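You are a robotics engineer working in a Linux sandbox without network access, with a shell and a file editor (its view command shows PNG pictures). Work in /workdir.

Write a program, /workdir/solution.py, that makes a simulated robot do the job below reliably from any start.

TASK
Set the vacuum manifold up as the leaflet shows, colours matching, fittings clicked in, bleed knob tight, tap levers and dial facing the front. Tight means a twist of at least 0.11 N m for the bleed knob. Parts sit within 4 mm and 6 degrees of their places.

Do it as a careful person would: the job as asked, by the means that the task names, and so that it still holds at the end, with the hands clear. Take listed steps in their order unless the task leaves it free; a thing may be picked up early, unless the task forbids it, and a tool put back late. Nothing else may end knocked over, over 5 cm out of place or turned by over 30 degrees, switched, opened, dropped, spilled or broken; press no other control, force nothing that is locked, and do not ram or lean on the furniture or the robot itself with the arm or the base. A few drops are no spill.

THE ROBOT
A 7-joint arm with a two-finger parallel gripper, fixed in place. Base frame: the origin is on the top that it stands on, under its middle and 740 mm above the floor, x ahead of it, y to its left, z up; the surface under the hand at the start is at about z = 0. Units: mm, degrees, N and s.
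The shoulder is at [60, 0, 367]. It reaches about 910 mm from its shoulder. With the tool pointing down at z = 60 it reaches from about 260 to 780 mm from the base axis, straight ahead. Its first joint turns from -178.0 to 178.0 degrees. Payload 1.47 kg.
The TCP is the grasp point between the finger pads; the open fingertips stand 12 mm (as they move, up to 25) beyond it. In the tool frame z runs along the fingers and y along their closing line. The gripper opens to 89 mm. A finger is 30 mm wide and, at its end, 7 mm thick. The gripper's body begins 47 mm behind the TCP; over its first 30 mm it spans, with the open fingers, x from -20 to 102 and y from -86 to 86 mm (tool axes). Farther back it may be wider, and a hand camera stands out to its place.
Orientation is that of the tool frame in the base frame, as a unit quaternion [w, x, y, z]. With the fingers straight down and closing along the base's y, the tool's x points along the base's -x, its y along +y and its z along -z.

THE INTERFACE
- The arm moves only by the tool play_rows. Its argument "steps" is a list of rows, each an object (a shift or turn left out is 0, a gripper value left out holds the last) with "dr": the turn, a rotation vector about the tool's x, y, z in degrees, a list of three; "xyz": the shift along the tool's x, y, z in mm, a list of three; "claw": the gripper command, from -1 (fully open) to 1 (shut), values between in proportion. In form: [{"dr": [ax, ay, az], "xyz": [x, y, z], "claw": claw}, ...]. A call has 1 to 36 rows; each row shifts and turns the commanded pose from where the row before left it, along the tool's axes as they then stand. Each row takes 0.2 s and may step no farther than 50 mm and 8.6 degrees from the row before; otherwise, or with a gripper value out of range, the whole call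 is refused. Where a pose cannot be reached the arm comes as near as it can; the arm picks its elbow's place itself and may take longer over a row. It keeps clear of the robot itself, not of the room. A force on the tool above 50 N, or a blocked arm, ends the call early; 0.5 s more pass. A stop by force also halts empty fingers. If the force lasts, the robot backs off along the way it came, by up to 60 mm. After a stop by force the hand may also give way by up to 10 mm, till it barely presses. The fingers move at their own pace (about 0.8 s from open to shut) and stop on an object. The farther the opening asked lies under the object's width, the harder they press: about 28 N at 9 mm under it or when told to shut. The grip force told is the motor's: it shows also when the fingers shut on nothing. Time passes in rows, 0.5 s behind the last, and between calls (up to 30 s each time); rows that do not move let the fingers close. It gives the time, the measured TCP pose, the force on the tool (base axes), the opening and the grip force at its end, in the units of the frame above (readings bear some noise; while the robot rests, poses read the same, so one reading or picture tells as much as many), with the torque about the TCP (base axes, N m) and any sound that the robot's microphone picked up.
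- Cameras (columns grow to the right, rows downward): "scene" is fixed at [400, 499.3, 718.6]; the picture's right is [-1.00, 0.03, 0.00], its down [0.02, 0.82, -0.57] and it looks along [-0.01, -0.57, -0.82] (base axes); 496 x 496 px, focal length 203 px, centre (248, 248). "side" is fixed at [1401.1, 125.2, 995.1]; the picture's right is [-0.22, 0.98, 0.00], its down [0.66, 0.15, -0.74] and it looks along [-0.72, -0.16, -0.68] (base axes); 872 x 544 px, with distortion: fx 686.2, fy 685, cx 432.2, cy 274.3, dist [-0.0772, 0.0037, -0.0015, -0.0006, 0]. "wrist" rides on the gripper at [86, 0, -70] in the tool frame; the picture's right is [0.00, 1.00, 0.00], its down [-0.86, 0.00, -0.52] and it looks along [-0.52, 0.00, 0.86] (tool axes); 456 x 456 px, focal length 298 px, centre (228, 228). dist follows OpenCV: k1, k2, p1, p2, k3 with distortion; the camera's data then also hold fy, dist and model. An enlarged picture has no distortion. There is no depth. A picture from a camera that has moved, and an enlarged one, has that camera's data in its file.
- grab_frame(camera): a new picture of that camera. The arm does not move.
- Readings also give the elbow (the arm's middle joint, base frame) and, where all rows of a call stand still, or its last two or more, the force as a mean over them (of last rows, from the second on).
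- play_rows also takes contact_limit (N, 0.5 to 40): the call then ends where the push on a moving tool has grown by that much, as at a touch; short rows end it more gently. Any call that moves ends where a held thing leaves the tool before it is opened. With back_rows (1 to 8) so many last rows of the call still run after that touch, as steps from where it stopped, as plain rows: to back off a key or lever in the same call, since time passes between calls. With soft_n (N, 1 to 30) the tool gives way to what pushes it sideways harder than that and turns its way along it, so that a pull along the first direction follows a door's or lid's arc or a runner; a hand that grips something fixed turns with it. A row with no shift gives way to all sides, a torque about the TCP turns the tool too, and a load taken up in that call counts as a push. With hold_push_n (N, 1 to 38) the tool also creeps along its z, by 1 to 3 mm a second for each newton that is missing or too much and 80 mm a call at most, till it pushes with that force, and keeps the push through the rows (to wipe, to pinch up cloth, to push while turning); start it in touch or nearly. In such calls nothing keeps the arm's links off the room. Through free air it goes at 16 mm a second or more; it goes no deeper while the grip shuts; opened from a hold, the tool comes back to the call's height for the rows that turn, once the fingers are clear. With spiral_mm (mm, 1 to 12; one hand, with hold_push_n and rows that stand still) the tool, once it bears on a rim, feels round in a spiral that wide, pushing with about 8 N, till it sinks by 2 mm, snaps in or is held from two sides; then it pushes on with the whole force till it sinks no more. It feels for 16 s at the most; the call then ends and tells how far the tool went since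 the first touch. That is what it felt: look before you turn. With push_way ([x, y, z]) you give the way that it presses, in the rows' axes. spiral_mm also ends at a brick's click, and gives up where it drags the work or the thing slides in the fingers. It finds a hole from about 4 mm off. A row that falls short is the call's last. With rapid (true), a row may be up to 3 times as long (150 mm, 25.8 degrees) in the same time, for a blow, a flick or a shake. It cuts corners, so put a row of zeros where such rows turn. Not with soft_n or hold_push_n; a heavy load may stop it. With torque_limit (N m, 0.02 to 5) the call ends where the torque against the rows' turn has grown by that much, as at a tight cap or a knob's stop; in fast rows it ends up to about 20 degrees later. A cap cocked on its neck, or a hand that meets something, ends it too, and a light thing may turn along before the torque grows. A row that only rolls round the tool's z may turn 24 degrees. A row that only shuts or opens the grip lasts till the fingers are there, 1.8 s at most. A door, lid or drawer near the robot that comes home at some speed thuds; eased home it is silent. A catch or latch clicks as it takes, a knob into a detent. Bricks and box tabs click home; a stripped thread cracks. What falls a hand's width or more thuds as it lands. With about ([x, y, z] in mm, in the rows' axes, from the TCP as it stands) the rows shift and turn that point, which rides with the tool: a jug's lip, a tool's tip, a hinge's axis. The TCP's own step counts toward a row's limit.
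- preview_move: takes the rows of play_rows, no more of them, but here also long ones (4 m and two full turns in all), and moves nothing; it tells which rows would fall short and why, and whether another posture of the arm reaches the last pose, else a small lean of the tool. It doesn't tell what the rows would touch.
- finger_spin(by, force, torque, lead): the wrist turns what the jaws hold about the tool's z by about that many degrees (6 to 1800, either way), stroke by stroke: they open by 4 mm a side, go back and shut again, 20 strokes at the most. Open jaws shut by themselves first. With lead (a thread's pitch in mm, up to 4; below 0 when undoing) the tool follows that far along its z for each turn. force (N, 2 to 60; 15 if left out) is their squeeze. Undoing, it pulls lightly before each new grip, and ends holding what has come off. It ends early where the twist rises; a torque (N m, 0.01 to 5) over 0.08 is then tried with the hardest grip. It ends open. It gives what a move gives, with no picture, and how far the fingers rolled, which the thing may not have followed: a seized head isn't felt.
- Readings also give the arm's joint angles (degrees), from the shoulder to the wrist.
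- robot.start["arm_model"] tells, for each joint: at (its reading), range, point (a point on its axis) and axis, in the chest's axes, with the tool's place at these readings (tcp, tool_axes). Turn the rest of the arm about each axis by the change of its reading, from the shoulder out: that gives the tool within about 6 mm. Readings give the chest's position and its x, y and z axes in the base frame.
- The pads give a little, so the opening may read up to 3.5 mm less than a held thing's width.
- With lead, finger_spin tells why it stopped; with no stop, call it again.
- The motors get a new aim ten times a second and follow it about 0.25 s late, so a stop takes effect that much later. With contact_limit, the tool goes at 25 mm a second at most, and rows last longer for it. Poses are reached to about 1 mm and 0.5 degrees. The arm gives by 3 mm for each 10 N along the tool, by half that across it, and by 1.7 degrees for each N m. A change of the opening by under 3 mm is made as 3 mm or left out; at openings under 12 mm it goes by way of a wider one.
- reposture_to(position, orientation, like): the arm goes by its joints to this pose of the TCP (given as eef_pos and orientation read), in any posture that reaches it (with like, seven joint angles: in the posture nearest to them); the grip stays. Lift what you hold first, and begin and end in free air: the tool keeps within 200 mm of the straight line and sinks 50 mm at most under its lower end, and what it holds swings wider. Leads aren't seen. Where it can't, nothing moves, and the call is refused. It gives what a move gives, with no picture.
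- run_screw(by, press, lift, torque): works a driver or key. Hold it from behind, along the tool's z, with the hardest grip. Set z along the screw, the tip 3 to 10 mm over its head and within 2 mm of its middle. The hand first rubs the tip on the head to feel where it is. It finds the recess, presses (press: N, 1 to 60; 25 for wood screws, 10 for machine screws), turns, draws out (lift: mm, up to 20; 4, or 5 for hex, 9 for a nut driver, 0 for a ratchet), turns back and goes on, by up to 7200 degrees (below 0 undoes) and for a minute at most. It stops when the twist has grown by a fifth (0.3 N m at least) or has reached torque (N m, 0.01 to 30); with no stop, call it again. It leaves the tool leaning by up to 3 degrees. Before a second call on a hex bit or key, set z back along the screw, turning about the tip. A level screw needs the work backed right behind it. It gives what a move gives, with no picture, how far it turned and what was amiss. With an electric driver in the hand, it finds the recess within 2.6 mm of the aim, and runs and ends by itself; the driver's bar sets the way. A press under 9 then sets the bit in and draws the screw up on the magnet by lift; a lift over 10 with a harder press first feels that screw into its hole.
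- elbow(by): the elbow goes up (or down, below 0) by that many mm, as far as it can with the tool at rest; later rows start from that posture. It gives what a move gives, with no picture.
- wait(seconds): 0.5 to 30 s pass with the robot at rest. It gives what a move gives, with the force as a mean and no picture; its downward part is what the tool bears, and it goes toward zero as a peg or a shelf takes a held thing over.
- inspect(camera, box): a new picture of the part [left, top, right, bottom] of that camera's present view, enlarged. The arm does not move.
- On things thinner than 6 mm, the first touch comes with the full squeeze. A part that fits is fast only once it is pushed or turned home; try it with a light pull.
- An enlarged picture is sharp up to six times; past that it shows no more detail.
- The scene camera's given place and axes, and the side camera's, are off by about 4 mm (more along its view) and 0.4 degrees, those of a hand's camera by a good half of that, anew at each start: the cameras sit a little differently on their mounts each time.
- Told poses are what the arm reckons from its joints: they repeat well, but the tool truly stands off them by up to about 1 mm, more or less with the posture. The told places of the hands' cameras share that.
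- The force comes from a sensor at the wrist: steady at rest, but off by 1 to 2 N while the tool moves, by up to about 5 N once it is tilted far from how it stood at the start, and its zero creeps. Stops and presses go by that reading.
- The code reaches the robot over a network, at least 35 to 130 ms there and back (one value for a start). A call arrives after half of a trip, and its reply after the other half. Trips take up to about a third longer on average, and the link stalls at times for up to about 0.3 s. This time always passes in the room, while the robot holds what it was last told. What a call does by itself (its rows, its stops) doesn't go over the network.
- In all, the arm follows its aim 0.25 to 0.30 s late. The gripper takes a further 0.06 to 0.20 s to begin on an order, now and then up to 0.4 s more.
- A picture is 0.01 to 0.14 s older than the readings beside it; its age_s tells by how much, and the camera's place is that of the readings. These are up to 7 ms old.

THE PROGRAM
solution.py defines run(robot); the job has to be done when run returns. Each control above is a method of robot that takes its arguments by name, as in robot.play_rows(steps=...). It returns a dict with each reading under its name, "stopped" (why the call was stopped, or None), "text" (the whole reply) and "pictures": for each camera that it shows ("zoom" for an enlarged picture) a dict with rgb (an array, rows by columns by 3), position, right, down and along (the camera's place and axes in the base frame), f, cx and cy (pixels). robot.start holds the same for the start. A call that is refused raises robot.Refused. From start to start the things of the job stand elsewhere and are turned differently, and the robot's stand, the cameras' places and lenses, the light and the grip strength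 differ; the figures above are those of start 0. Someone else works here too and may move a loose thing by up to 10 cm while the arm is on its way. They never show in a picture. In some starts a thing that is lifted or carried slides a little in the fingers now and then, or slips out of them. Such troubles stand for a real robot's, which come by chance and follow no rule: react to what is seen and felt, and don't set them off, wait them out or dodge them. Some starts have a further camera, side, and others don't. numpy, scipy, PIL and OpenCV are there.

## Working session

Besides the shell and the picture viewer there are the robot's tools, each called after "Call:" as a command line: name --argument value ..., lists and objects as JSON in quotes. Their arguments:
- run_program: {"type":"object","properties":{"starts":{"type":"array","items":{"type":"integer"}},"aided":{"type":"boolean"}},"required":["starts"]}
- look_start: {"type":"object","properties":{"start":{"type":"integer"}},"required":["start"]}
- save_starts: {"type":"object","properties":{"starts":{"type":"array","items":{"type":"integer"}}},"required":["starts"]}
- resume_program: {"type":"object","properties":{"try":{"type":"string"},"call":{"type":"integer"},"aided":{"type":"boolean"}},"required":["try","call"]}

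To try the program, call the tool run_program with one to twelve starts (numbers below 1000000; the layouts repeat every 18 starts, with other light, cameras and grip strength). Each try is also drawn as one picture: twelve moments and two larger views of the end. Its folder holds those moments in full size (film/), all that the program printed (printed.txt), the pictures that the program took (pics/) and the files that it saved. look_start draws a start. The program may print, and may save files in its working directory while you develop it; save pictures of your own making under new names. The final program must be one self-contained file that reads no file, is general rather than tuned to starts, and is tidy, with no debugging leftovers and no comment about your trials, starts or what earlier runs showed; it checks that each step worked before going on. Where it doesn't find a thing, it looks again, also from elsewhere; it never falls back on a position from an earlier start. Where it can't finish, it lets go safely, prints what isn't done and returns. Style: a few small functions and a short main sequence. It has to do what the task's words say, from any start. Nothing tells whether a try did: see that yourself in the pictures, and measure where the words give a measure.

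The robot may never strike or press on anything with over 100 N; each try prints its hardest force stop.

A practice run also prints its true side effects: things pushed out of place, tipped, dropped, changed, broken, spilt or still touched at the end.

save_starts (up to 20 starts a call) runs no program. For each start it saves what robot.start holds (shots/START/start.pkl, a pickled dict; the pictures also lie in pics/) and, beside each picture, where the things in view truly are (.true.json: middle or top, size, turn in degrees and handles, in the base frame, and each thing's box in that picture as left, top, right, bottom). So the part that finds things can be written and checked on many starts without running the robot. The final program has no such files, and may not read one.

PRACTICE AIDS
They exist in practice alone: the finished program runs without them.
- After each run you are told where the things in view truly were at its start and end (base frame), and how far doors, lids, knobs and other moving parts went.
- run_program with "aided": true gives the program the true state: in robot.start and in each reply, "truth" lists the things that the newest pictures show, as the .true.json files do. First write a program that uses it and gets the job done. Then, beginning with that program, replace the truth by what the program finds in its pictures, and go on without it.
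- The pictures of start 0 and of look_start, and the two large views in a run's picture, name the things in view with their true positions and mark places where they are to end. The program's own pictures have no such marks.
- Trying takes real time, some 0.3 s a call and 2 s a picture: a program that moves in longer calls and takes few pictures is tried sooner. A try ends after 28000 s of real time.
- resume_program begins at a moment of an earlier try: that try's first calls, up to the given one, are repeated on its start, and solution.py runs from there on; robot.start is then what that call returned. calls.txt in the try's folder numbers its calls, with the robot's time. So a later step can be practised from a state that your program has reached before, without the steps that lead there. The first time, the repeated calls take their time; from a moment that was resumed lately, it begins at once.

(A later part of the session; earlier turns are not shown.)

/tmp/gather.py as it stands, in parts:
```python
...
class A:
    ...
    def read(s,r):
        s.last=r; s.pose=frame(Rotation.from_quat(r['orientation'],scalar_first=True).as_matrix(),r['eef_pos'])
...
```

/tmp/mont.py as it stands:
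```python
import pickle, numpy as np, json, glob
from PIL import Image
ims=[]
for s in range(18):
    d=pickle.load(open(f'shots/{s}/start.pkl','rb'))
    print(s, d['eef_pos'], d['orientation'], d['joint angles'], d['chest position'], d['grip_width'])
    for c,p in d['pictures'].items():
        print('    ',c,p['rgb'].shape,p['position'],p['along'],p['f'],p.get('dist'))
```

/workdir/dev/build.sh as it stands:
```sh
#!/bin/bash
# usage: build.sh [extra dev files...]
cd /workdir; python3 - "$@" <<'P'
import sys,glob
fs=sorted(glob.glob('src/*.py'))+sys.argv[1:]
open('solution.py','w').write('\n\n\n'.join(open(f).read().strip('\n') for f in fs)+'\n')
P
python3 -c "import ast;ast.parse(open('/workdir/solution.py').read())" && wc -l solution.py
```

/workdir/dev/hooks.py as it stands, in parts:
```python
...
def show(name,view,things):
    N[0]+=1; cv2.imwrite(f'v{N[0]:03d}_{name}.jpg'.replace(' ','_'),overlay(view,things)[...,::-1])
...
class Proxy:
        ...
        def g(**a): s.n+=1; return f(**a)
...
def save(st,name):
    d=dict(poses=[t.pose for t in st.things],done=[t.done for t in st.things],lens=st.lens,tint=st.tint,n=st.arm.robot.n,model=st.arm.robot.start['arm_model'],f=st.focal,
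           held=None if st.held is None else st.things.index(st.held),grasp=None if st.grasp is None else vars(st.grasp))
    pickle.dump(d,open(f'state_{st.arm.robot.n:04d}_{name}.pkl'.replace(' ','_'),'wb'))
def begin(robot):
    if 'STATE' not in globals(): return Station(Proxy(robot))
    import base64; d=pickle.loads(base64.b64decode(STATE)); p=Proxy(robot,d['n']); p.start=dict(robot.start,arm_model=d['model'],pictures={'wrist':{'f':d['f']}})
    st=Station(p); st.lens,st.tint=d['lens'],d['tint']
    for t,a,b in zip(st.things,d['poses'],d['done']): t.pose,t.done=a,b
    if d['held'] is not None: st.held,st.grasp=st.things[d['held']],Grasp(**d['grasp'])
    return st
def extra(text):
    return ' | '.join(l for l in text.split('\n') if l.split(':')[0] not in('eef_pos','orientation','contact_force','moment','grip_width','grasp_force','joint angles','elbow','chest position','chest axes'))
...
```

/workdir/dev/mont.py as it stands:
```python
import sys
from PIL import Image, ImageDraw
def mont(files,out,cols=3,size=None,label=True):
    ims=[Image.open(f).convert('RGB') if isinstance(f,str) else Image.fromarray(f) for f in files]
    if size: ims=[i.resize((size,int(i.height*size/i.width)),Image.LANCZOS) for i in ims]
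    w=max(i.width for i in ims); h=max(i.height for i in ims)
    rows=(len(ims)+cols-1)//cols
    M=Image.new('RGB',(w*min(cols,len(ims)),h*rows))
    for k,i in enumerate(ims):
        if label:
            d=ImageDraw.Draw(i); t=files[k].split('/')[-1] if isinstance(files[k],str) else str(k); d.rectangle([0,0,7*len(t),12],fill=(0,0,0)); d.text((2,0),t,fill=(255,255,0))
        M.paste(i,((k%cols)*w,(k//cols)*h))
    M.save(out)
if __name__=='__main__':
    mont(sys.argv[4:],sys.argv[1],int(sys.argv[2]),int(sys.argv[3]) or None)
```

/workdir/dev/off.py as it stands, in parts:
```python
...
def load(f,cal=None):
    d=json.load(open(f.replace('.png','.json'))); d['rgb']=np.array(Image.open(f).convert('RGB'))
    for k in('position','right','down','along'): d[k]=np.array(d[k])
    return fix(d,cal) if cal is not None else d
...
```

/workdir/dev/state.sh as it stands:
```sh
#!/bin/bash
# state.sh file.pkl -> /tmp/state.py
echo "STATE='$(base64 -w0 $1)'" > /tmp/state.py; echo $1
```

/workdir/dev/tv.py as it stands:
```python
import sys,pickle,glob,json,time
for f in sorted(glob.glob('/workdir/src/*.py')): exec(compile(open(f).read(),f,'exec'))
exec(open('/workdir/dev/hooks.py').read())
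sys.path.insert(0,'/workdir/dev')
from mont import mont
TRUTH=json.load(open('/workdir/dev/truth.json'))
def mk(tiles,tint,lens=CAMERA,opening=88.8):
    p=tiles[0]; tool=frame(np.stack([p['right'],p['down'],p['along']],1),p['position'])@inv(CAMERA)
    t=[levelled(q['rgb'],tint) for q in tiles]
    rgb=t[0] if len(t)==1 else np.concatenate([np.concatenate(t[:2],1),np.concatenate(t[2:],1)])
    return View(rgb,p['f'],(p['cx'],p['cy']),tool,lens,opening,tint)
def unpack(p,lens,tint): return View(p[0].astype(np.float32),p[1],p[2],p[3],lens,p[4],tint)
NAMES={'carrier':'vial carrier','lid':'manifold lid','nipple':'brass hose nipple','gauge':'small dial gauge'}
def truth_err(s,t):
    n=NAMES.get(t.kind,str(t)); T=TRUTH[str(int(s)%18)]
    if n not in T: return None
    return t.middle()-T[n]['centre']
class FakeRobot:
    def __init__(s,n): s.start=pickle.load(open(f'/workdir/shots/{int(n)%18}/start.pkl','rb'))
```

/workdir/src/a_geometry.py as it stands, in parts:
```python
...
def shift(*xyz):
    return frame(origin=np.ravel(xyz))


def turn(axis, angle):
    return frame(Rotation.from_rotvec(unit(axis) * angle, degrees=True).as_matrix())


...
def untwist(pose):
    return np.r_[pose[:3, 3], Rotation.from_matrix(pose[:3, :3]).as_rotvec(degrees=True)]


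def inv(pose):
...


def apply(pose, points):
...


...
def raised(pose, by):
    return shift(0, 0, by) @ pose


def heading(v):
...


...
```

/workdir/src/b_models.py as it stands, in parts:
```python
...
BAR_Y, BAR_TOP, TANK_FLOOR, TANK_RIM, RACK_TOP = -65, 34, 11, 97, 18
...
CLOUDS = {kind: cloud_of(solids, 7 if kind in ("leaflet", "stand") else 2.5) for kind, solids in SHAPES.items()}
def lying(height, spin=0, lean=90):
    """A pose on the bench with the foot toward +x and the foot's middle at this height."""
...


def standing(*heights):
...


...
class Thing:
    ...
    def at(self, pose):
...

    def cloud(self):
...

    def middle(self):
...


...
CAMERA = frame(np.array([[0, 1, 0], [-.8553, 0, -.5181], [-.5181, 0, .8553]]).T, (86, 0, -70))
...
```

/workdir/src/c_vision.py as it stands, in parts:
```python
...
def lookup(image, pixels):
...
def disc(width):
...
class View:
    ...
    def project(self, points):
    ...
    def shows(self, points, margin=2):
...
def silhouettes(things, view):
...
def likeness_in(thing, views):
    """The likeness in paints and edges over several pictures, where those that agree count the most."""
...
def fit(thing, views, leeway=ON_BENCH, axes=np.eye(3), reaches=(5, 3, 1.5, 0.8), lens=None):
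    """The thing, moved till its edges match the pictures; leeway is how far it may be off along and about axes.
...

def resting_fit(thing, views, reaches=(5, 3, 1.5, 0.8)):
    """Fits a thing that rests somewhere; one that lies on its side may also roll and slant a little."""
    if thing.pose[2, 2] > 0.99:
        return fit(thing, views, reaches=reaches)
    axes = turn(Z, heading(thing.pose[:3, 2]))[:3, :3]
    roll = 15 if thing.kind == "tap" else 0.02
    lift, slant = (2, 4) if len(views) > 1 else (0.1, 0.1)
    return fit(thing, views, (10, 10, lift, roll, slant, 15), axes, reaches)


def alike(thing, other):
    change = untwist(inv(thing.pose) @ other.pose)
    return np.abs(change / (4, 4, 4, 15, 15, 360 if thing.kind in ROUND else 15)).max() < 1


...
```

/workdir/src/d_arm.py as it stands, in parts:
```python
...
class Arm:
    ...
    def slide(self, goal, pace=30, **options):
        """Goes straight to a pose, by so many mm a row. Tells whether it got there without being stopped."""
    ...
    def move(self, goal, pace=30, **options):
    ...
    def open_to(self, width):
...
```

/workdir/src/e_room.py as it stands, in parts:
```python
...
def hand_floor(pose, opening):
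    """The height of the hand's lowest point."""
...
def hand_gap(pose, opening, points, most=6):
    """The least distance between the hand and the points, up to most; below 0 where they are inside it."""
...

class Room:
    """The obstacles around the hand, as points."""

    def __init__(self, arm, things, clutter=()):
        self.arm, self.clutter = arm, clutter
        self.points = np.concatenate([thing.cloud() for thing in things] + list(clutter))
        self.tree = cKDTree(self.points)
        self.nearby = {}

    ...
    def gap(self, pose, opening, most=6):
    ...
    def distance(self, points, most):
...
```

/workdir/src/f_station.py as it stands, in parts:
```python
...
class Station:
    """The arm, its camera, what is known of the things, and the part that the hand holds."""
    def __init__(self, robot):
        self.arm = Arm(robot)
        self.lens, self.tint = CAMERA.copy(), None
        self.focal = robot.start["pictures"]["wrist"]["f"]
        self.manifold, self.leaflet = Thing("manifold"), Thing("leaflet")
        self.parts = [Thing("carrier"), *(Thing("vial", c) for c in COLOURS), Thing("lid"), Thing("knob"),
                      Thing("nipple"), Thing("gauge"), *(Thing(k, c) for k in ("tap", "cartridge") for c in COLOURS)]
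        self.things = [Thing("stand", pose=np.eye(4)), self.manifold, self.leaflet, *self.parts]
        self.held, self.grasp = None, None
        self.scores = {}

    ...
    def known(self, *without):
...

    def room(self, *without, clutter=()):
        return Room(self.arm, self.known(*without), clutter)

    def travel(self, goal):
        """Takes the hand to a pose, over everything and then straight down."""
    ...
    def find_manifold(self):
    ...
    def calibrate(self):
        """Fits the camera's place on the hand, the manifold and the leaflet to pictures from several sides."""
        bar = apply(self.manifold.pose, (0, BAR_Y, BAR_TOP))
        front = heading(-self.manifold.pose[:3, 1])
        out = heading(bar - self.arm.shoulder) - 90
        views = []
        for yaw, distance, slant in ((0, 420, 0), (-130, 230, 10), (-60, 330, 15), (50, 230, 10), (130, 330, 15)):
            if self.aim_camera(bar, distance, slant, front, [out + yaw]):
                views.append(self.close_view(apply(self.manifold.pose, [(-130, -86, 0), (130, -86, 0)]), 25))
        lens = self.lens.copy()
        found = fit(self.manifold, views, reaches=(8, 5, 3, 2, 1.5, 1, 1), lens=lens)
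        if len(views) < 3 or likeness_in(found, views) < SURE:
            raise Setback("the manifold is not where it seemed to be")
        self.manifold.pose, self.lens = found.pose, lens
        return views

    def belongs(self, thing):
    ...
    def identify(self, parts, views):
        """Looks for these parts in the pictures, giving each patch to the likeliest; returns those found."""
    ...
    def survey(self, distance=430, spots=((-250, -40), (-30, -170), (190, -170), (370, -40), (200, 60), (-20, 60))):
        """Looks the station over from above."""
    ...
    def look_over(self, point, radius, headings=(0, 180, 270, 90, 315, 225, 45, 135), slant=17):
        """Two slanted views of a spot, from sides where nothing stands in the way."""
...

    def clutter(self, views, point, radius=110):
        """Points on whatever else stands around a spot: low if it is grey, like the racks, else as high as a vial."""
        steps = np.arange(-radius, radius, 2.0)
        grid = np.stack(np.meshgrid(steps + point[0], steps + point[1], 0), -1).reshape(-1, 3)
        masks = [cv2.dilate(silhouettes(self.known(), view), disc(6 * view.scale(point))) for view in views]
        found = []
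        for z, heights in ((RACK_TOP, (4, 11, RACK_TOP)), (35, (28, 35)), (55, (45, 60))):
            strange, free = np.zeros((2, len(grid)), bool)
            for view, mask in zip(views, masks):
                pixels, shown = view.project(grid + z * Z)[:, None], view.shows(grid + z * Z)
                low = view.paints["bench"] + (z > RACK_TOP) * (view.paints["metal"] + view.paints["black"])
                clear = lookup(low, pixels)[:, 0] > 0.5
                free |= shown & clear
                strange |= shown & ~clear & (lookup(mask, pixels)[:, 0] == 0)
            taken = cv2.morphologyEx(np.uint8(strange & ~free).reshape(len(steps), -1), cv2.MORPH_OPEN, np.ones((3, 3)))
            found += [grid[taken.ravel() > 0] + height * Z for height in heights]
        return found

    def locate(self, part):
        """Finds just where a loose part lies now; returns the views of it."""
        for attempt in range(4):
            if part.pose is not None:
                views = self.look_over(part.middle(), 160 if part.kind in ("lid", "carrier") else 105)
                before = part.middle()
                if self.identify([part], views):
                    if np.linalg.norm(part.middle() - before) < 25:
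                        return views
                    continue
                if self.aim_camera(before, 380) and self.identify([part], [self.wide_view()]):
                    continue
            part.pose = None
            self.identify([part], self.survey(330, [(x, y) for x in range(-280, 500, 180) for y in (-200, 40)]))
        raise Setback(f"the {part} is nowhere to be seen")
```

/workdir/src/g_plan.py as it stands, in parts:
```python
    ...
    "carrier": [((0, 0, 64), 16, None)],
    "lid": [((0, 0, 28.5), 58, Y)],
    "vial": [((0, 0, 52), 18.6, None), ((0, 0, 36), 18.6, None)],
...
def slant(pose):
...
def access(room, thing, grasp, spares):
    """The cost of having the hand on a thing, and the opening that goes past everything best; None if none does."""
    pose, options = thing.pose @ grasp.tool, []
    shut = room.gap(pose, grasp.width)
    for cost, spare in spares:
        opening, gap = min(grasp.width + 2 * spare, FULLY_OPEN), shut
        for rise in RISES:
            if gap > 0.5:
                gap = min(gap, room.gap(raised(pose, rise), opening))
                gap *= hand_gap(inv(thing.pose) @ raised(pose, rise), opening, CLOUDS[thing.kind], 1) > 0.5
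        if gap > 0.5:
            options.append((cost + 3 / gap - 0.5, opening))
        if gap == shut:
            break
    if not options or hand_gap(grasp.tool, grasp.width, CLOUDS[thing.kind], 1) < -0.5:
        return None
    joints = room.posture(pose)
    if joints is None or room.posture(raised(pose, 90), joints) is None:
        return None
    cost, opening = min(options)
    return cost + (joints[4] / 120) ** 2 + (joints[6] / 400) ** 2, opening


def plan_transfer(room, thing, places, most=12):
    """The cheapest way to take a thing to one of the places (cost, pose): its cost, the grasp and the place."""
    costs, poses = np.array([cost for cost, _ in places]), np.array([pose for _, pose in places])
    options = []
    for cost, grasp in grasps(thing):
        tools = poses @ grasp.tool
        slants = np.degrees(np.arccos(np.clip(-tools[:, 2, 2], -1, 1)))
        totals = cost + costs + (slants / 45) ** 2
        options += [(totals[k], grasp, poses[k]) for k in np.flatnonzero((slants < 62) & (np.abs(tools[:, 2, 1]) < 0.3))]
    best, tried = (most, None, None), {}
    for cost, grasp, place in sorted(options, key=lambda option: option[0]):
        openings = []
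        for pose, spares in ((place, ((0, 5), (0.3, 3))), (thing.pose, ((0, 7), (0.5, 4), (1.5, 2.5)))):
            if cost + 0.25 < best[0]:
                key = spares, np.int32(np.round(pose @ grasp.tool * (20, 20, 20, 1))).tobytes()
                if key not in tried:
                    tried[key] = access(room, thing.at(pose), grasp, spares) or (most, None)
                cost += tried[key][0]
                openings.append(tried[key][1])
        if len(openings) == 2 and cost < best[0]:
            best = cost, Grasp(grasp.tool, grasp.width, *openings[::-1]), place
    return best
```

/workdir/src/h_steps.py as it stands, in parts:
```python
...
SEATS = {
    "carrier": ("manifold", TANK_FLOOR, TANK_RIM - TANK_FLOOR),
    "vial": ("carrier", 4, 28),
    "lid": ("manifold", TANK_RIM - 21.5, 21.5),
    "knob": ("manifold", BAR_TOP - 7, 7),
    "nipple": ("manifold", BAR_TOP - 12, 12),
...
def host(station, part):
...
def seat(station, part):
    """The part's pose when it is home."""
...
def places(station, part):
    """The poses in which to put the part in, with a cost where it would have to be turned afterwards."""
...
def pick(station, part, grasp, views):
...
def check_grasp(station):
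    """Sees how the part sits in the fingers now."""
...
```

```bash
cd /workdir && python3 - <<'E'
s=open('src/c_vision.py').read()
i=s.index('def resting_fit'); j=s.index('def alike')
s=s[:i]+'''def resting_fit(thing, views, reaches=(5, 3, 1.5, 0.8)):
    """Fits a thing that rests somewhere; one that lies on its side may also have rolled, or be propped up."""
    if thing.pose[2, 2] > 0.99:
        return fit(thing, views, reaches=reaches)
    axes = turn(Z, heading(thing.pose[:3, 2]))[:3, :3]
    roll = 15 if thing.kind == "tap" else 0.02
    if len(views) > 1:
        propped = fit(thing, views, (10, 10, 3, roll, 6, 15), axes, reaches)
        if abs(propped.pose[2, 2] - thing.pose[2, 2]) > 0.07:
            thing = thing.at(raised(propped.pose, -propped.cloud()[:, 2].min() - 0.5))
    return fit(thing, views, (10, 10, 0.05, roll, 0.05, 15), axes, reaches)


'''+s[j:]
open('src/c_vision.py','w').write(s)

s=open('src/f_station.py').read()
i=s.index('    def clutter('); j=s.index('    def locate')
s=s[:i]+s[j:]
s=s.replace('''    def room(self, *without, clutter=()):
        return Room(self.arm, self.known(*without), clutter)''','''    def room(self, *without):
        return Room(self.arm, self.known(*without))

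    def cluttered_room(self, *without):
        return Room(self.arm, self.known(*without), self.clutter.points())''')
s=s.replace('''                        return views
''','''                        self.clutter.update(views, self.known())
                        return views
''')
s=s.replace('''        self.held, self.grasp = None, None''','''        self.held = self.grasp = self.clutter = None''')
s+='''
    def take_stock(self):
        self.find_manifold()
        views = self.calibrate()
        views = self.survey()
        self.leaflet.pose = fit(self.leaflet, views, (40, 30, 0.05, 0.02, 0.02, 5), reaches=(50, 30, 20, 10, 5, 2)).pose
        self.identify(self.parts, views)
        self.clutter = Clutter(self.manifold.pose)
        self.clutter.update(views, self.known())
        return views
'''
open('src/f_station.py','w').write(s)
s=open('src/e_room.py').read()
s=s.replace('''class Room:''','''class Clutter:
    """A map of whatever else stands on the bench: low where it is grey like the racks, else up to a vial's height."""

    LEVELS = {RACK_TOP: (4, 11, RACK_TOP), 35: (28, 35), 55: (45, 60)}

    def __init__(self, origin):
        self.cells = apply(origin, np.stack(np.meshgrid(np.arange(-440, 560, 2), np.arange(-380, 280, 2), 0), -1)[:, :, 0])
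        self.taken = {level: np.zeros(self.cells.shape[:2], bool) for level in self.LEVELS}

    def update(self, views, known):
        masks = [cv2.dilate(silhouettes(known, view), disc(6 * view.f / view.eye[2])) for view in views]
        for level, taken in self.taken.items():
            seen, strange, free = np.zeros((3, *taken.shape), bool)
            for view, mask in zip(views, masks):
                pixels = view.project(self.cells + level * Z)
                shown = view.shows(self.cells.reshape(-1, 3) + level * Z).reshape(taken.shape)
                lower = view.paints["bench"] + (level > RACK_TOP) * (view.paints["metal"] + view.paints["black"])
                clear = lookup(lower, pixels) > 0.5
                seen |= shown
                free |= shown & clear
                strange |= shown & (lookup(mask, pixels) == 0)
            taken[seen] = cv2.morphologyEx(np.uint8(strange & ~free), cv2.MORPH_OPEN, np.ones((3, 3)))[seen]

    def points(self):
        return [self.cells[taken] + z * Z for level, taken in self.taken.items() for z in self.LEVELS[level]]


class Room:''')
s=s.replace('self.arm, self.clutter = arm, clutter','self.arm = arm')
open('src/e_room.py','w').write(s)
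s=open('src/g_plan.py').read()
s=s.replace('"lid": [((0, 0, 28.5), 58, Y)]','"lid": [((x, 0, 28.5), 58, Y) for x in (0, 25, -25, 45, -45, 60, -60)]')
s=s.replace('''    shut = room.gap(pose, grasp.width)
''','''    shut = room.gap(pose, grasp.width) * (hand_floor(pose, grasp.width) > 1)
''')
s+='''

def free_spots(room, manifold, size):
    """Places on the bench, apart from each other, with the most room around them and in the easiest reach."""
    spots = apply(manifold.pose, [(x, y, 0) for x in range(-300, 440, 15) for y in range(-280, 110, 15)])
    space = cKDTree(room.points[room.points[:, 2] < 120, :2]).query(spots[:, :2])[0] - size
    merit = np.minimum(space, 70) - np.abs(np.linalg.norm(spots[:, :2] - room.arm.shoulder[:2], axis=1) - 470) / 5
    merit[space < 0] = -np.inf
    while np.isfinite(merit.max()):
        spot = spots[merit.argmax()]
        merit[np.linalg.norm(spots - spot, axis=1) < 70] = -np.inf
        yield spot


def plan_detour(room, manifold, thing, places, most):
    """The cheapest way to put a thing down somewhere from where it can then be taken to one of the places."""
    for spot in itertools.islice(free_spots(room, manifold, 30), 5):
        stops = []
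        for rest, yaw in itertools.product(ASIDE[thing.kind], range(0, 360, 360 if thing.kind == "vial" else 30)):
            moved = thing.at(turn(Z, yaw) @ rest)
            moved.pose = shift((spot - moved.middle()) * (1, 1, 0)) @ moved.pose
            if room.distance(moved.cloud(), 12) >= 12:
                stops.append((plan_transfer(room, moved, places)[0], moved.pose))
        plan = plan_transfer(room, thing, stops, most) if stops else (most, None, None)
        if plan[1]:
            return plan
    return most, None, None
'''
s=s.replace('''RISES =''','''# How a part may be put down on the bench.
ASIDE = {"carrier": standing(0), "lid": standing(0), "vial": standing(0), "knob": [lying(3.1, lean=54)],
         "nipple": [lying(8)], "gauge": [lying(11, -90)], "cartridge": [lying(8.8)],
         "tap": [lying(6.3, spin) for spin in (0, 90, 180)]}
RISES =''')
s=s.replace('''        options += [(totals[k], grasp, poses[k]) for k in np.flatnonzero((slants < 62) & (np.abs(tools[:, 2, 1]) < 0.3))]''','''        possible = (totals < most) & (slants < 62) & (np.abs(tools[:, 2, 1]) < 0.3)
        options += [(totals[k], grasp, poses[k]) for k in np.flatnonzero(possible)]''')
s=s.replace('''                stops.append((plan_transfer(room, moved, places)[0], moved.pose))
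''','''                cost, grasp, _ = plan_transfer(room, moved, places)
                stops += [(cost, moved.pose)] if grasp else []
''')
open('src/g_plan.py','w').write(s)
E
cat >> /tmp/t1.py <<'E'
    s.clutter=Clutter(s.manifold.pose); s.clutter.update(views,s.known()); pickle.dump(s.clutter.taken,open(f'/tmp/clut{n}.pkl','wb'))
    im=np.zeros((330,500,3),np.uint8)
    for k,l in enumerate(s.clutter.taken): im[...,k]=255*s.clutter.taken[l]
    for t in s.known():
        q=np.round((apply(inv(s.manifold.pose),t.cloud())[:,:2]+(440,380))/2).astype(int); q=q[(q>=0).all(1)&(q<(500,330)).all(1)]; im[q[:,1],q[:,0]]=np.maximum(im[q[:,1],q[:,0]],70)
    cv2.imwrite(f'/tmp/c{n}.png',im[::-1,:,::-1])
E
cat > /tmp/t3.py <<'E'
exec(open('/workdir/dev/tv.py').read())
for n in sys.argv[1:]:
    s=Station(FakeRobot(n)); P=pickle.load(open(f'/tmp/poses{n}.pkl','rb'))
    for t,p in zip(s.things,P): t.pose=p
    s.clutter=Clutter(s.manifold.pose); s.clutter.taken=pickle.load(open(f'/tmp/clut{n}.pkl','rb'))
    print('==',n,end=' ')
    for t in s.parts:
        if t.pose is not None:
            t0=time.time(); room=s.cluttered_room(t); c,g,pl=plan_transfer(room,t,places(s,t)); how=''
            if g is None or c>6+5*(t.kind in('gauge','tap')):
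                d=plan_detour(room,s.manifold,t,places(s,t),16); how=f'DETOUR(direct {c:.1f})'; c,g,pl=d
            if g is None: print(t,'NONE %.0fs'%(time.time()-t0),end='; ')
            elif c>3 or how: print(f'{t}: {how} {c:.1f} sl {slant(t.pose@g.tool):.0f}/{slant(pl@g.tool):.0f} {time.time()-t0:.0f}s',end='; ')
        t.pose=seat(s,t)
    print()
E
python3 /tmp/t1.py 0 1 2 8 >/tmp/a.txt & python3 /tmp/t1.py 3 5 11 13 14 > /tmp/b.txt; wait;  python3 dev/mont.py /tmp/m.png 3 600 /tmp/c{0,1,2,3,5,8,11,13,14}.png; python3 /tmp/t3.py 0 1 2 8 > /tmp/a.txt &  python3 /tmp/t3.py 3 5 11 13 14; wait; cat /tmp/a.txt
```

```text
== 3 yellow vial: DETOUR(direct 7.9) 3.0 sl 30/30 10s; nipple:  4.8 sl 60/30 1s; gauge:  8.4 sl 38/52 1s; red cartridge:  3.4 sl 60/30 0s; yellow cartridge: DETOUR(direct 12.0) 6.5 sl 30/40 10s; green cartridge: DETOUR(direct 12.0) 6.6 sl 30/40 13s; blue cartridge: DETOUR(direct 12.0) 5.4 sl 8/8 9s; 
== 5 carrier:  5.4 sl 30/30 3s; red vial: DETOUR(direct 7.6) 2.1 sl 30/30 8s; nipple NONE 23s; gauge:  8.3 sl 45/45 0s; red cartridge:  3.7 sl 52/47 0s; yellow cartridge: DETOUR(direct 12.0) 5.6 sl 0/1 10s; green cartridge:  4.6 sl 30/60 2s; blue cartridge: DETOUR(direct 12.0) 4.5 sl 8/5 10s; 
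== 11 lid: DETOUR(direct 12.0) 10.6 sl 45/45 27s; nipple: DETOUR(direct 12.0) 5.9 sl 0/0 5s; gauge:  9.3 sl 38/52 2s; yellow tap NONE 3s; red cartridge: DETOUR(direct 12.0) 7.8 sl 38/38 15s; yellow cartridge: DETOUR(direct 12.0) 6.2 sl 30/30 10s; green cartridge: DETOUR(direct 12.0) 4.5 sl 0/0 14s; blue cartridge: DETOUR(direct 12.0) 6.7 sl 30/30 14s; 
== 13 carrier: DETOUR(direct 12.0) 0.3 sl 15/15 7s; green vial:  4.1 sl 15/15 4s; nipple NONE 25s; gauge: DETOUR(direct 12.0) 10.6 sl 0/4 8s; blue tap NONE 2s; red cartridge:  3.8 sl 30/58 2s; yellow cartridge:  3.4 sl 45/46 0s; green cartridge:  3.7 sl 38/49 1s; blue cartridge NONE 69s; 
== 14 nipple: DETOUR(direct 12.0) 5.6 sl 0/0 5s; gauge:  8.5 sl 30/60 1s; red cartridge:  3.5 sl 60/30 0s; yellow cartridge NONE 65s; green cartridge: DETOUR(direct 12.0) 6.4 sl 30/30 11s; blue cartridge:  4.7 sl 38/52 2s; 
== 0 green vial: DETOUR(direct 7.9) 2.7 sl 30/30 9s; lid:  4.1 sl 0/0 1s; nipple: DETOUR(direct 12.0) 10.5 sl 45/45 5s; gauge:  8.4 sl 38/52 1s; red cartridge: DETOUR(direct 12.0) 5.2 sl 0/0 13s; yellow cartridge:  3.8 sl 38/52 1s; green cartridge: DETOUR(direct 12.0) 5.2 sl 8/8 10s; blue cartridge:  4.5 sl 30/60 2s; 
== 1 lid: DETOUR(direct 8.1) 3.7 sl 8/8 2s; nipple NONE 22s; gauge: DETOUR(direct 12.0) 10.2 sl 15/15 16s; blue tap NONE 2s; red cartridge:  4.0 sl 30/59 3s; yellow cartridge:  3.6 sl 30/59 1s; green cartridge: DETOUR(direct 12.0) 4.6 sl 0/2 14s; blue cartridge:  3.3 sl 45/46 0s; 
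== 2 red vial: DETOUR(direct 7.6) 1.7 sl 30/30 8s; nipple: DETOUR(direct 12.0) 5.7 sl 0/0 16s; gauge: DETOUR(direct 12.0) 13.7 sl 38/38 19s; blue tap NONE 3s; red cartridge:  4.2 sl 45/45 2s; yellow cartridge:  3.7 sl 38/52 0s; green cartridge: DETOUR(direct 12.0) 4.7 sl 0/0 11s; blue cartridge: DETOUR(direct 12.0) 4.7 sl 8/2 10s; 
== 8 nipple NONE 31s; gauge:  8.0 sl 38/45 1s; green tap NONE 4s; red cartridge:  3.4 sl 30/61 1s; yellow cartridge:  3.4 sl 30/62 1s; green cartridge:  3.5 sl 38/52 1s; blue cartridge: DETOUR(direct 12.0) 6.4 sl 30/30 12s; 
```

View /tmp/m.png

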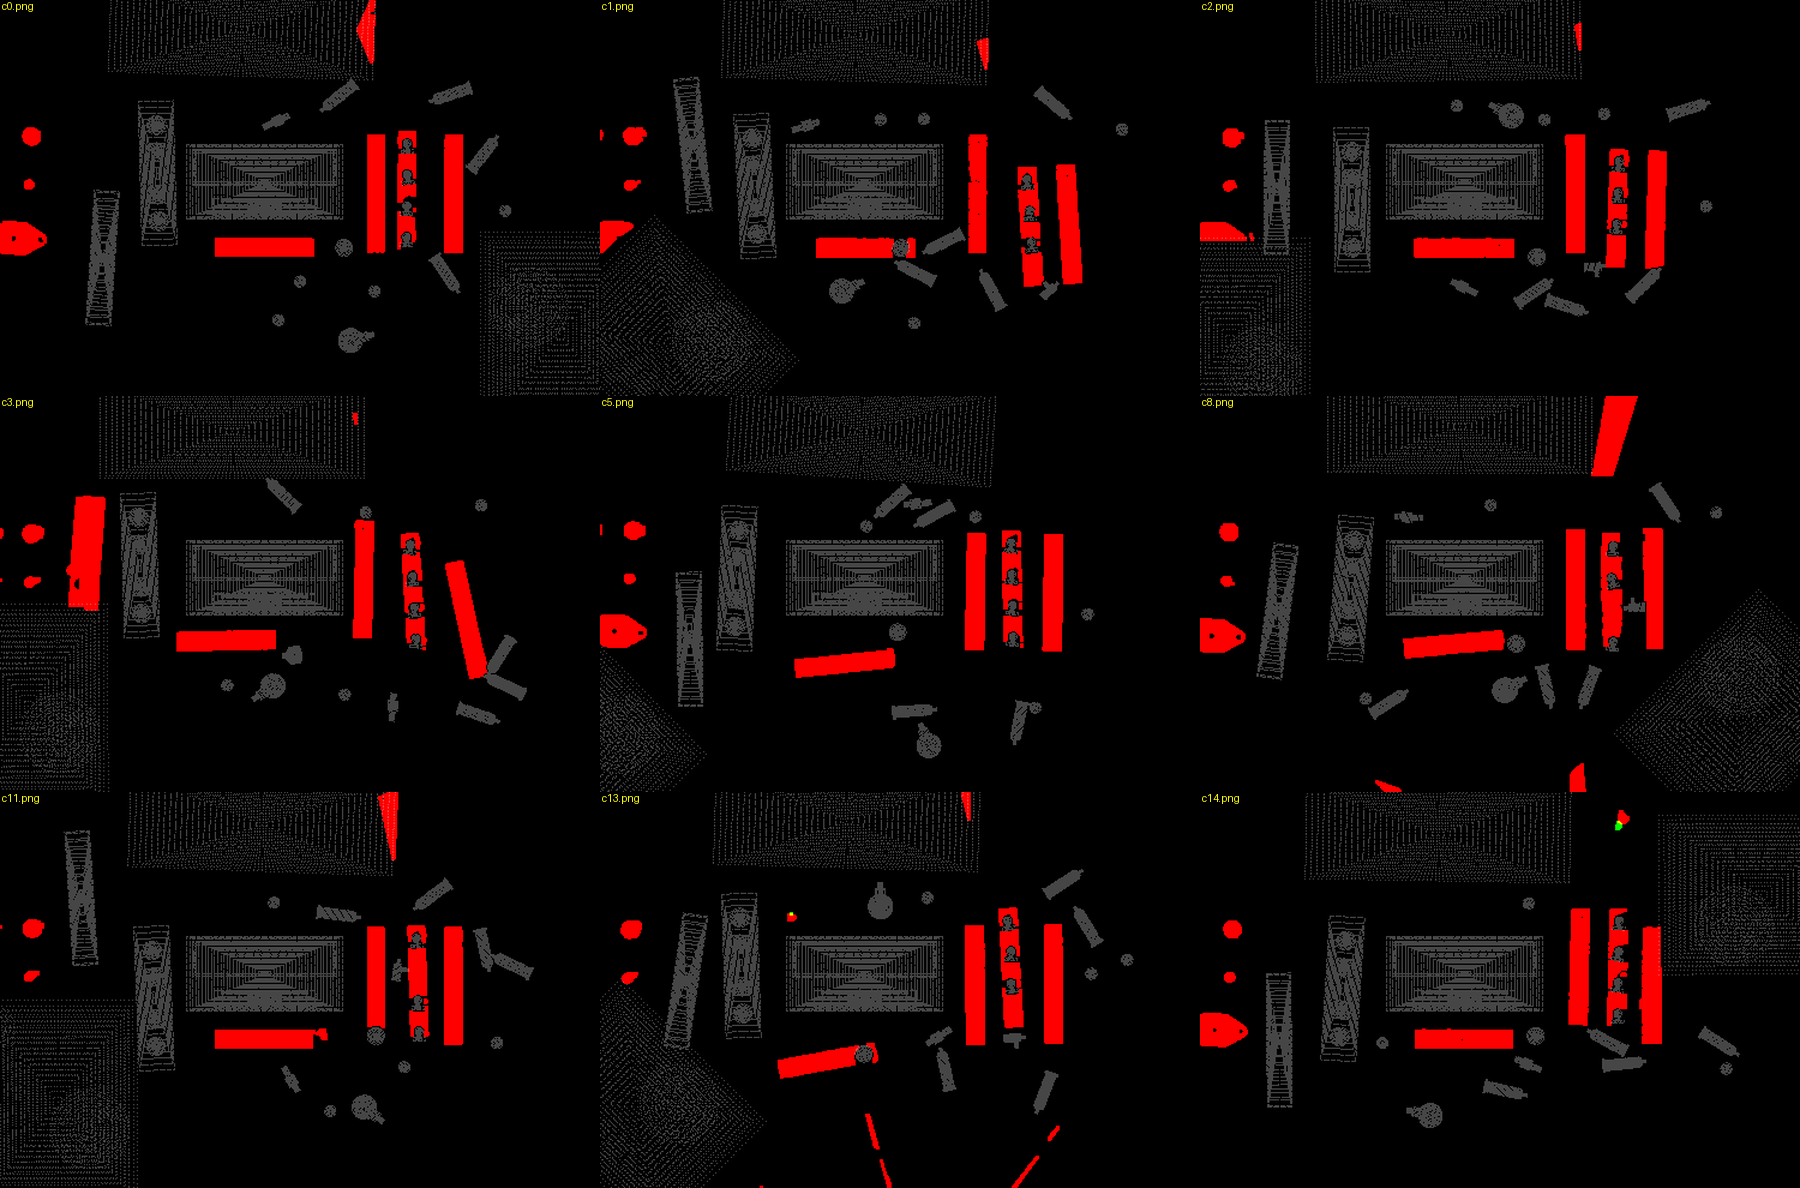

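```bash
cd /workdir
cat > /tmp/x.py <<'E'
def left(st,place): return (inv(place)@st.arm.pose@inv(st.grasp.tool))[:3,3]
def report(st,place,tag): print('   ',tag,left(st,place),'F',st.arm.force,'w',st.arm.width,st.arm.stopped,extra(st.arm.text)[:200])
def carry(st,part,place):
    arm=st.arm; sunk=SEATS[part.kind][2]
    st.travel(raised(place@st.grasp.tool,max(sunk+20,107-place[2,3]) if part.kind in('vial','carrier') else sunk+20))
    old=st.grasp.tool; v=check_grasp(st); print('    slip',untwist(old@inv(st.grasp.tool)),'like %.2f'%likeness_in(part,[v]),'w',arm.width); show(f'{part} held',v,[part,host(st,part)])
    arm.move(raised(place@st.grasp.tool,sunk+4))
def release(st,part):
    arm=st.arm; part.pose=arm.pose@inv(st.grasp.tool); arm.open_to(st.grasp.leave); st.held=None
    arm.move(raised(arm.pose,20),7); arm.move(raised(arm.pose,60))
def fetch(st,part):
    for k in range(3):
        views=st.locate(part); room=st.cluttered_room(part); show(f'{part} found',views[0],[part])
        c,g,place=plan_transfer(room,part,places(st,part))
        if g and c<6+5*(part.kind in('gauge','tap')): break
        c,g,place=plan_detour(room,st.manifold,part,places(st,part),16); print('  detour',part,round(c,1))
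        pick(st,part,g,views); st.travel(raised(place@g.tool,40)); check_grasp(st); st.arm.move(raised(place@g.tool,8)); st.arm.slide(raised(place@g.tool,-1),3,contact_limit=3); report(st,place,'aside'); release(st,part)
    print(part,'cost %.1f slants %.0f %.0f'%(c,slant(part.pose@g.tool),slant(place@g.tool)),'call',st.arm.robot.n)
    pick(st,part,g,views); carry(st,part,place); save(st,f'{part} over'); return place
def run(robot):
    st=begin(robot); arm=st.arm
    views=st.take_stock(); print('lens',untwist(inv(CAMERA)@st.lens))
    for part in st.parts[:6]:
        save(st,str(part)); place=fetch(st,part)
        arm.slide(raised(place@st.grasp.tool,-4),4,contact_limit=5); report(st,place,'down')
        release(st,part); part.done=True
        arm.open_to(88)
        if part.kind in('carrier','lid'):
            views=st.look_over(apply(part.pose,(0,0,33)),140,(0,180),10)
            f=fit(part,views,(5,5,4,.5,.5,2)); print('    seen',untwist(inv(st.manifold.pose)@f.pose),likeness_in(f,views)); part.pose=f.pose
            show(f'{part} placed',views[0],[part,st.manifold])
    save(st,'knob')
E
dev/build.sh dev/hooks.py /tmp/x.py
```

```text
1243 solution.py
```

Call:
run_program --starts '[0]'

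```text
start 0: the program crashed; ended at 231 s after 164 calls; force stops 0; side effects: none; picture: runs/010_start0/film.png
truly, at the start (base frame, mm): vial carrier middle [770.0, -81.0, 38.0], turned -94.0 degrees; manifold lid middle [678.0, -222.0, 22.0], turned -88.0 degrees; red vial middle [441.0, -41.0, 30.0], turned -175.0 degrees; yellow vial middle [477.0, 23.0, 30.0], turned -148.0 degrees; green vial middle [98.0, -160.0, 30.0], turned 165.0 degrees; blue vial middle [317.0, -25.0, 30.0], turned -172.0 degrees; red tap middle [263.0, -267.0, 28.0], turned 180.0 degrees; red cartridge middle [378.0, -349.0, 9.0], turned 39.0 degrees; yellow tap middle [263.0, -215.0, 28.0], turned 180.0 degrees; yellow cartridge middle [191.0, -353.0, 9.0], turned 19.0 degrees; green tap middle [263.0, -163.0, 28.0], turned 180.0 degrees; green cartridge middle [134.0, -255.0, 9.0], turned -128.0 degrees; blue tap middle [264.0, -111.0, 28.0], turned 180.0 degrees; blue cartridge middle [197.0, -53.0, 9.0], turned 124.0 degrees; brass hose nipple middle [481.0, -308.0, 8.0], turned 115.0 degrees; small dial gauge middle [347.0, 54.0, 11.0], turned 104.0 degrees
truly, at the end (base frame, mm): vial carrier middle [500.0, -233.0, 55.0], turned 0.0 degrees; manifold lid middle [678.0, -222.0, 22.0], turned -88.0 degrees; red vial middle [581.0, -231.0, 53.0], turned -159.0 degrees; yellow vial middle [535.0, -236.0, 76.0], turned 26.0 degrees; green vial middle [98.0, -160.0, 30.0], turned 165.0 degrees; blue vial middle [317.0, -25.0, 30.0], turned -172.0 degrees; red tap middle [263.0, -267.0, 28.0], turned 180.0 degrees; red cartridge middle [378.0, -349.0, 9.0], turned 39.0 degrees; yellow tap middle [263.0, -215.0, 28.0], turned 180.0 degrees; yellow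 cartridge middle [191.0, -353.0, 9.0], turned 19.0 degrees; green tap middle [263.0, -163.0, 28.0], turned 180.0 degrees; green cartridge middle [134.0, -255.0, 9.0], turned -128.0 degrees; blue tap middle [264.0, -111.0, 28.0], turned 180.0 degrees; blue cartridge middle [197.0, -53.0, 9.0], turned 124.0 degrees; brass hose nipple middle [481.0, -308.0, 8.0], turned 115.0 degrees; small dial gauge middle [347.0, 54.0, 11.0], turned 104.0 degrees
lens [ 0.61 -0.62 -1.04 -0.04 -0.31 -0.14]
carrier cost 0.1 slants 0 0 call 67
    slip [-0.13 -0.36 -0.07  0.69 -0.07 -0.13] like 0.62 w 14.0
    down [-0.44  0.54  6.4 ] F [0.  0.3 0.1] w 14.0 stopped in row 24: the force on the tool changed by as much as was asked; the commanded pose now lies on the row's line, as far along as the tool got t: 112.1 | joints allow a turn about the tool's z of: [330.0, -100.0] | stopped in row 24: the force on the tool changed by as much as was asked; the commanded pose now lies on the row's line, as far 
    seen [ 0.02  0.26 16.61 -0.02 -0.1  -0.04] 0.837872734503433
red vial cost 0.4 slants 0 0 call 97
    slip [ 1.46 -0.41 -3.22  0.49  0.66 -0.01] like 0.69 w 18.4
    down [ 0.5  -0.12 21.31] F [-0.7  0.2  0.8] w 18.4 stopped in row 5: the force on the tool changed by as much as was asked; the commanded pose now lies on the row's line, as far along as the tool got t: 152.8 | joints allow a turn about the tool's z of: [160.0, -260.0] | stopped in row 5: the force on the tool changed by as much as was asked; the commanded pose now lies on the row's line, as far a
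yellow vial cost 1.7 slants 0 0 call 127
    slip [  5.53  -0.33   2.31   0.18 -16.61   0.06] like 0.93 w 18.0
    down [-3.41  0.23 30.69] F [ 1.6  2.8 -0.9] w 18.0 stopped in row 3: the force on the tool changed by as much as was asked; the commanded pose now lies on the row's line, as far along as the tool got t: 201.3 | joints allow a turn about the tool's z of: [330.0, -90.0] | stopped in row 3: the force on the tool changed by as much as was asked; the commanded pose now lies on the row's line, as far al
green vial cost 5.2 slants 30 30 call 157
Traceback (most recent call last):
  File "solution.py", line 1235, in run
    save(st,str(part)); place=fetch(st,part)
                              ~~~~~^^^^^^^^^
  File "solution.py", line 1230, in fetch
    pick(st,part,g,views); carry(st,part,place); save(st,f'{part} over'); return place
    ~~~~^^^^^^^^^^^^^^^^^
  File "solution.py", line 1149, in pick
    arm.move(raised(pose, 22))
    ~~~~~~~~^^^^^^^^^^^^^^^^^^
  File "solution.py", line 669, in move
    raise Setback(f"the hand was held up ({self.stopped})")
<run_path>.Setback: the hand was held up (None)
```

```bash
cd /workdir && python3 dev/mont.py /tmp/m.png 4 456 runs/010_start0/v0*; tail -8 runs/010_start0/calls.txt | cut -c1-300; ls runs/010_start0 | tr '\n' ' '
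```

```text
157 215.8 s inspect
158 224.2 s play_rows
159 225.9 s reposture_to
160 227.6 s reposture_to
161 229.2 s reposture_to
162 230.1 s play_rows
163 230.2 s inspect
164 231.2 s play_rows
calls.txt film film.png pics printed.txt solution.py state_0061_carrier.pkl state_0081_carrier_over.pkl state_0090_red_vial.pkl state_0112_red_vial_over.pkl state_0117_yellow_vial.pkl state_0145_yellow_vial_over.pkl state_0150_green_vial.pkl v001_carrier_found.jpg v002_carrier_held.jpg v003_carrier_placed.jpg v004_red_vial_found.jpg v005_red_vial_held.jpg v006_yellow_vial_found.jpg v007_yellow_vial_held.jpg v008_green_vial_found.jpg 
```

View /tmp/m.png

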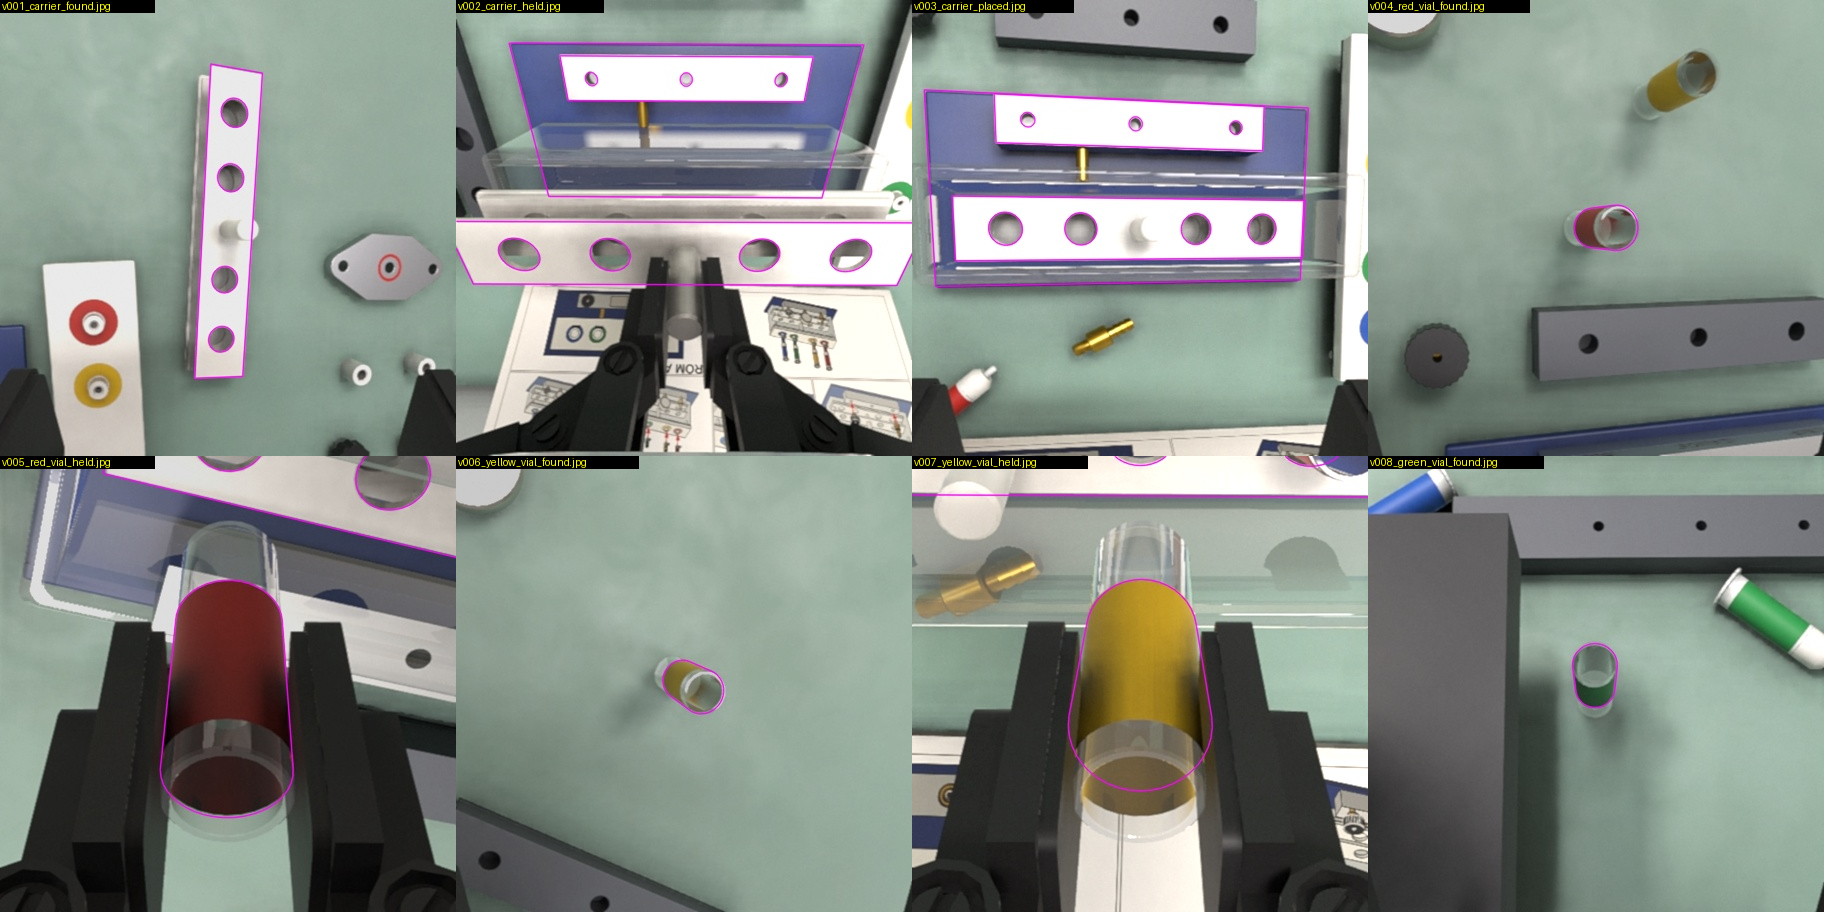

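```bash
cd /workdir && dev/state.sh runs/010_start0/state_0150_green_vial.pkl && cat > /tmp/x.py <<'E'
def run(robot):
    st=begin(robot); arm=st.arm; print(untwist(arm.pose),arm.joints,arm.width)
    def prev(*goals):
        rows=[];p=arm.pose
        for g in goals:
            d=untwist(inv(p)@g); rows.append({'xyz':d[:3].tolist(),'dr':d[3:].tolist()}); p=g
        return robot.preview_move(steps=rows)['text']
    print(prev(raised(arm.pose,-45)))
    arm.slide(raised(arm.pose,-30)); print(extra(arm.text),untwist(arm.pose)); arm.slide(raised(arm.pose,60))
    for name,pt,out in (('south',(98,-125),(0,-1)),('east',(140,-60),(1,0))):
      for yaw in (0,90,180):
        for tilt in (0,30):
          lo,hi=0,160; o=np.r_[out,0.]
          for k in range(5):
            d=(lo+hi)/2; T=shift(np.r_[pt,65]+o*d)@turn(np.cross(Z,o),tilt)@turn(Z,heading(o)+yaw*0.94)@np.diag([1.,-1,-1,1])
            t=prev(raised(T,130),T)
            if 'every row is in reach' in t: hi=d; ok=T
            else: lo=d; bad=t
          print(name,yaw,tilt,lo,hi,'my gap',round(float(hand_gap(ok,arm.width,CLOUDS['stand'],150))),bad[:130].replace('\n',' '))
E
dev/build.sh dev/hooks.py /tmp/state.py /tmp/x.py
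```

```text
runs/010_start0/state_0150_green_vial.pkl
1233 solution.py
```

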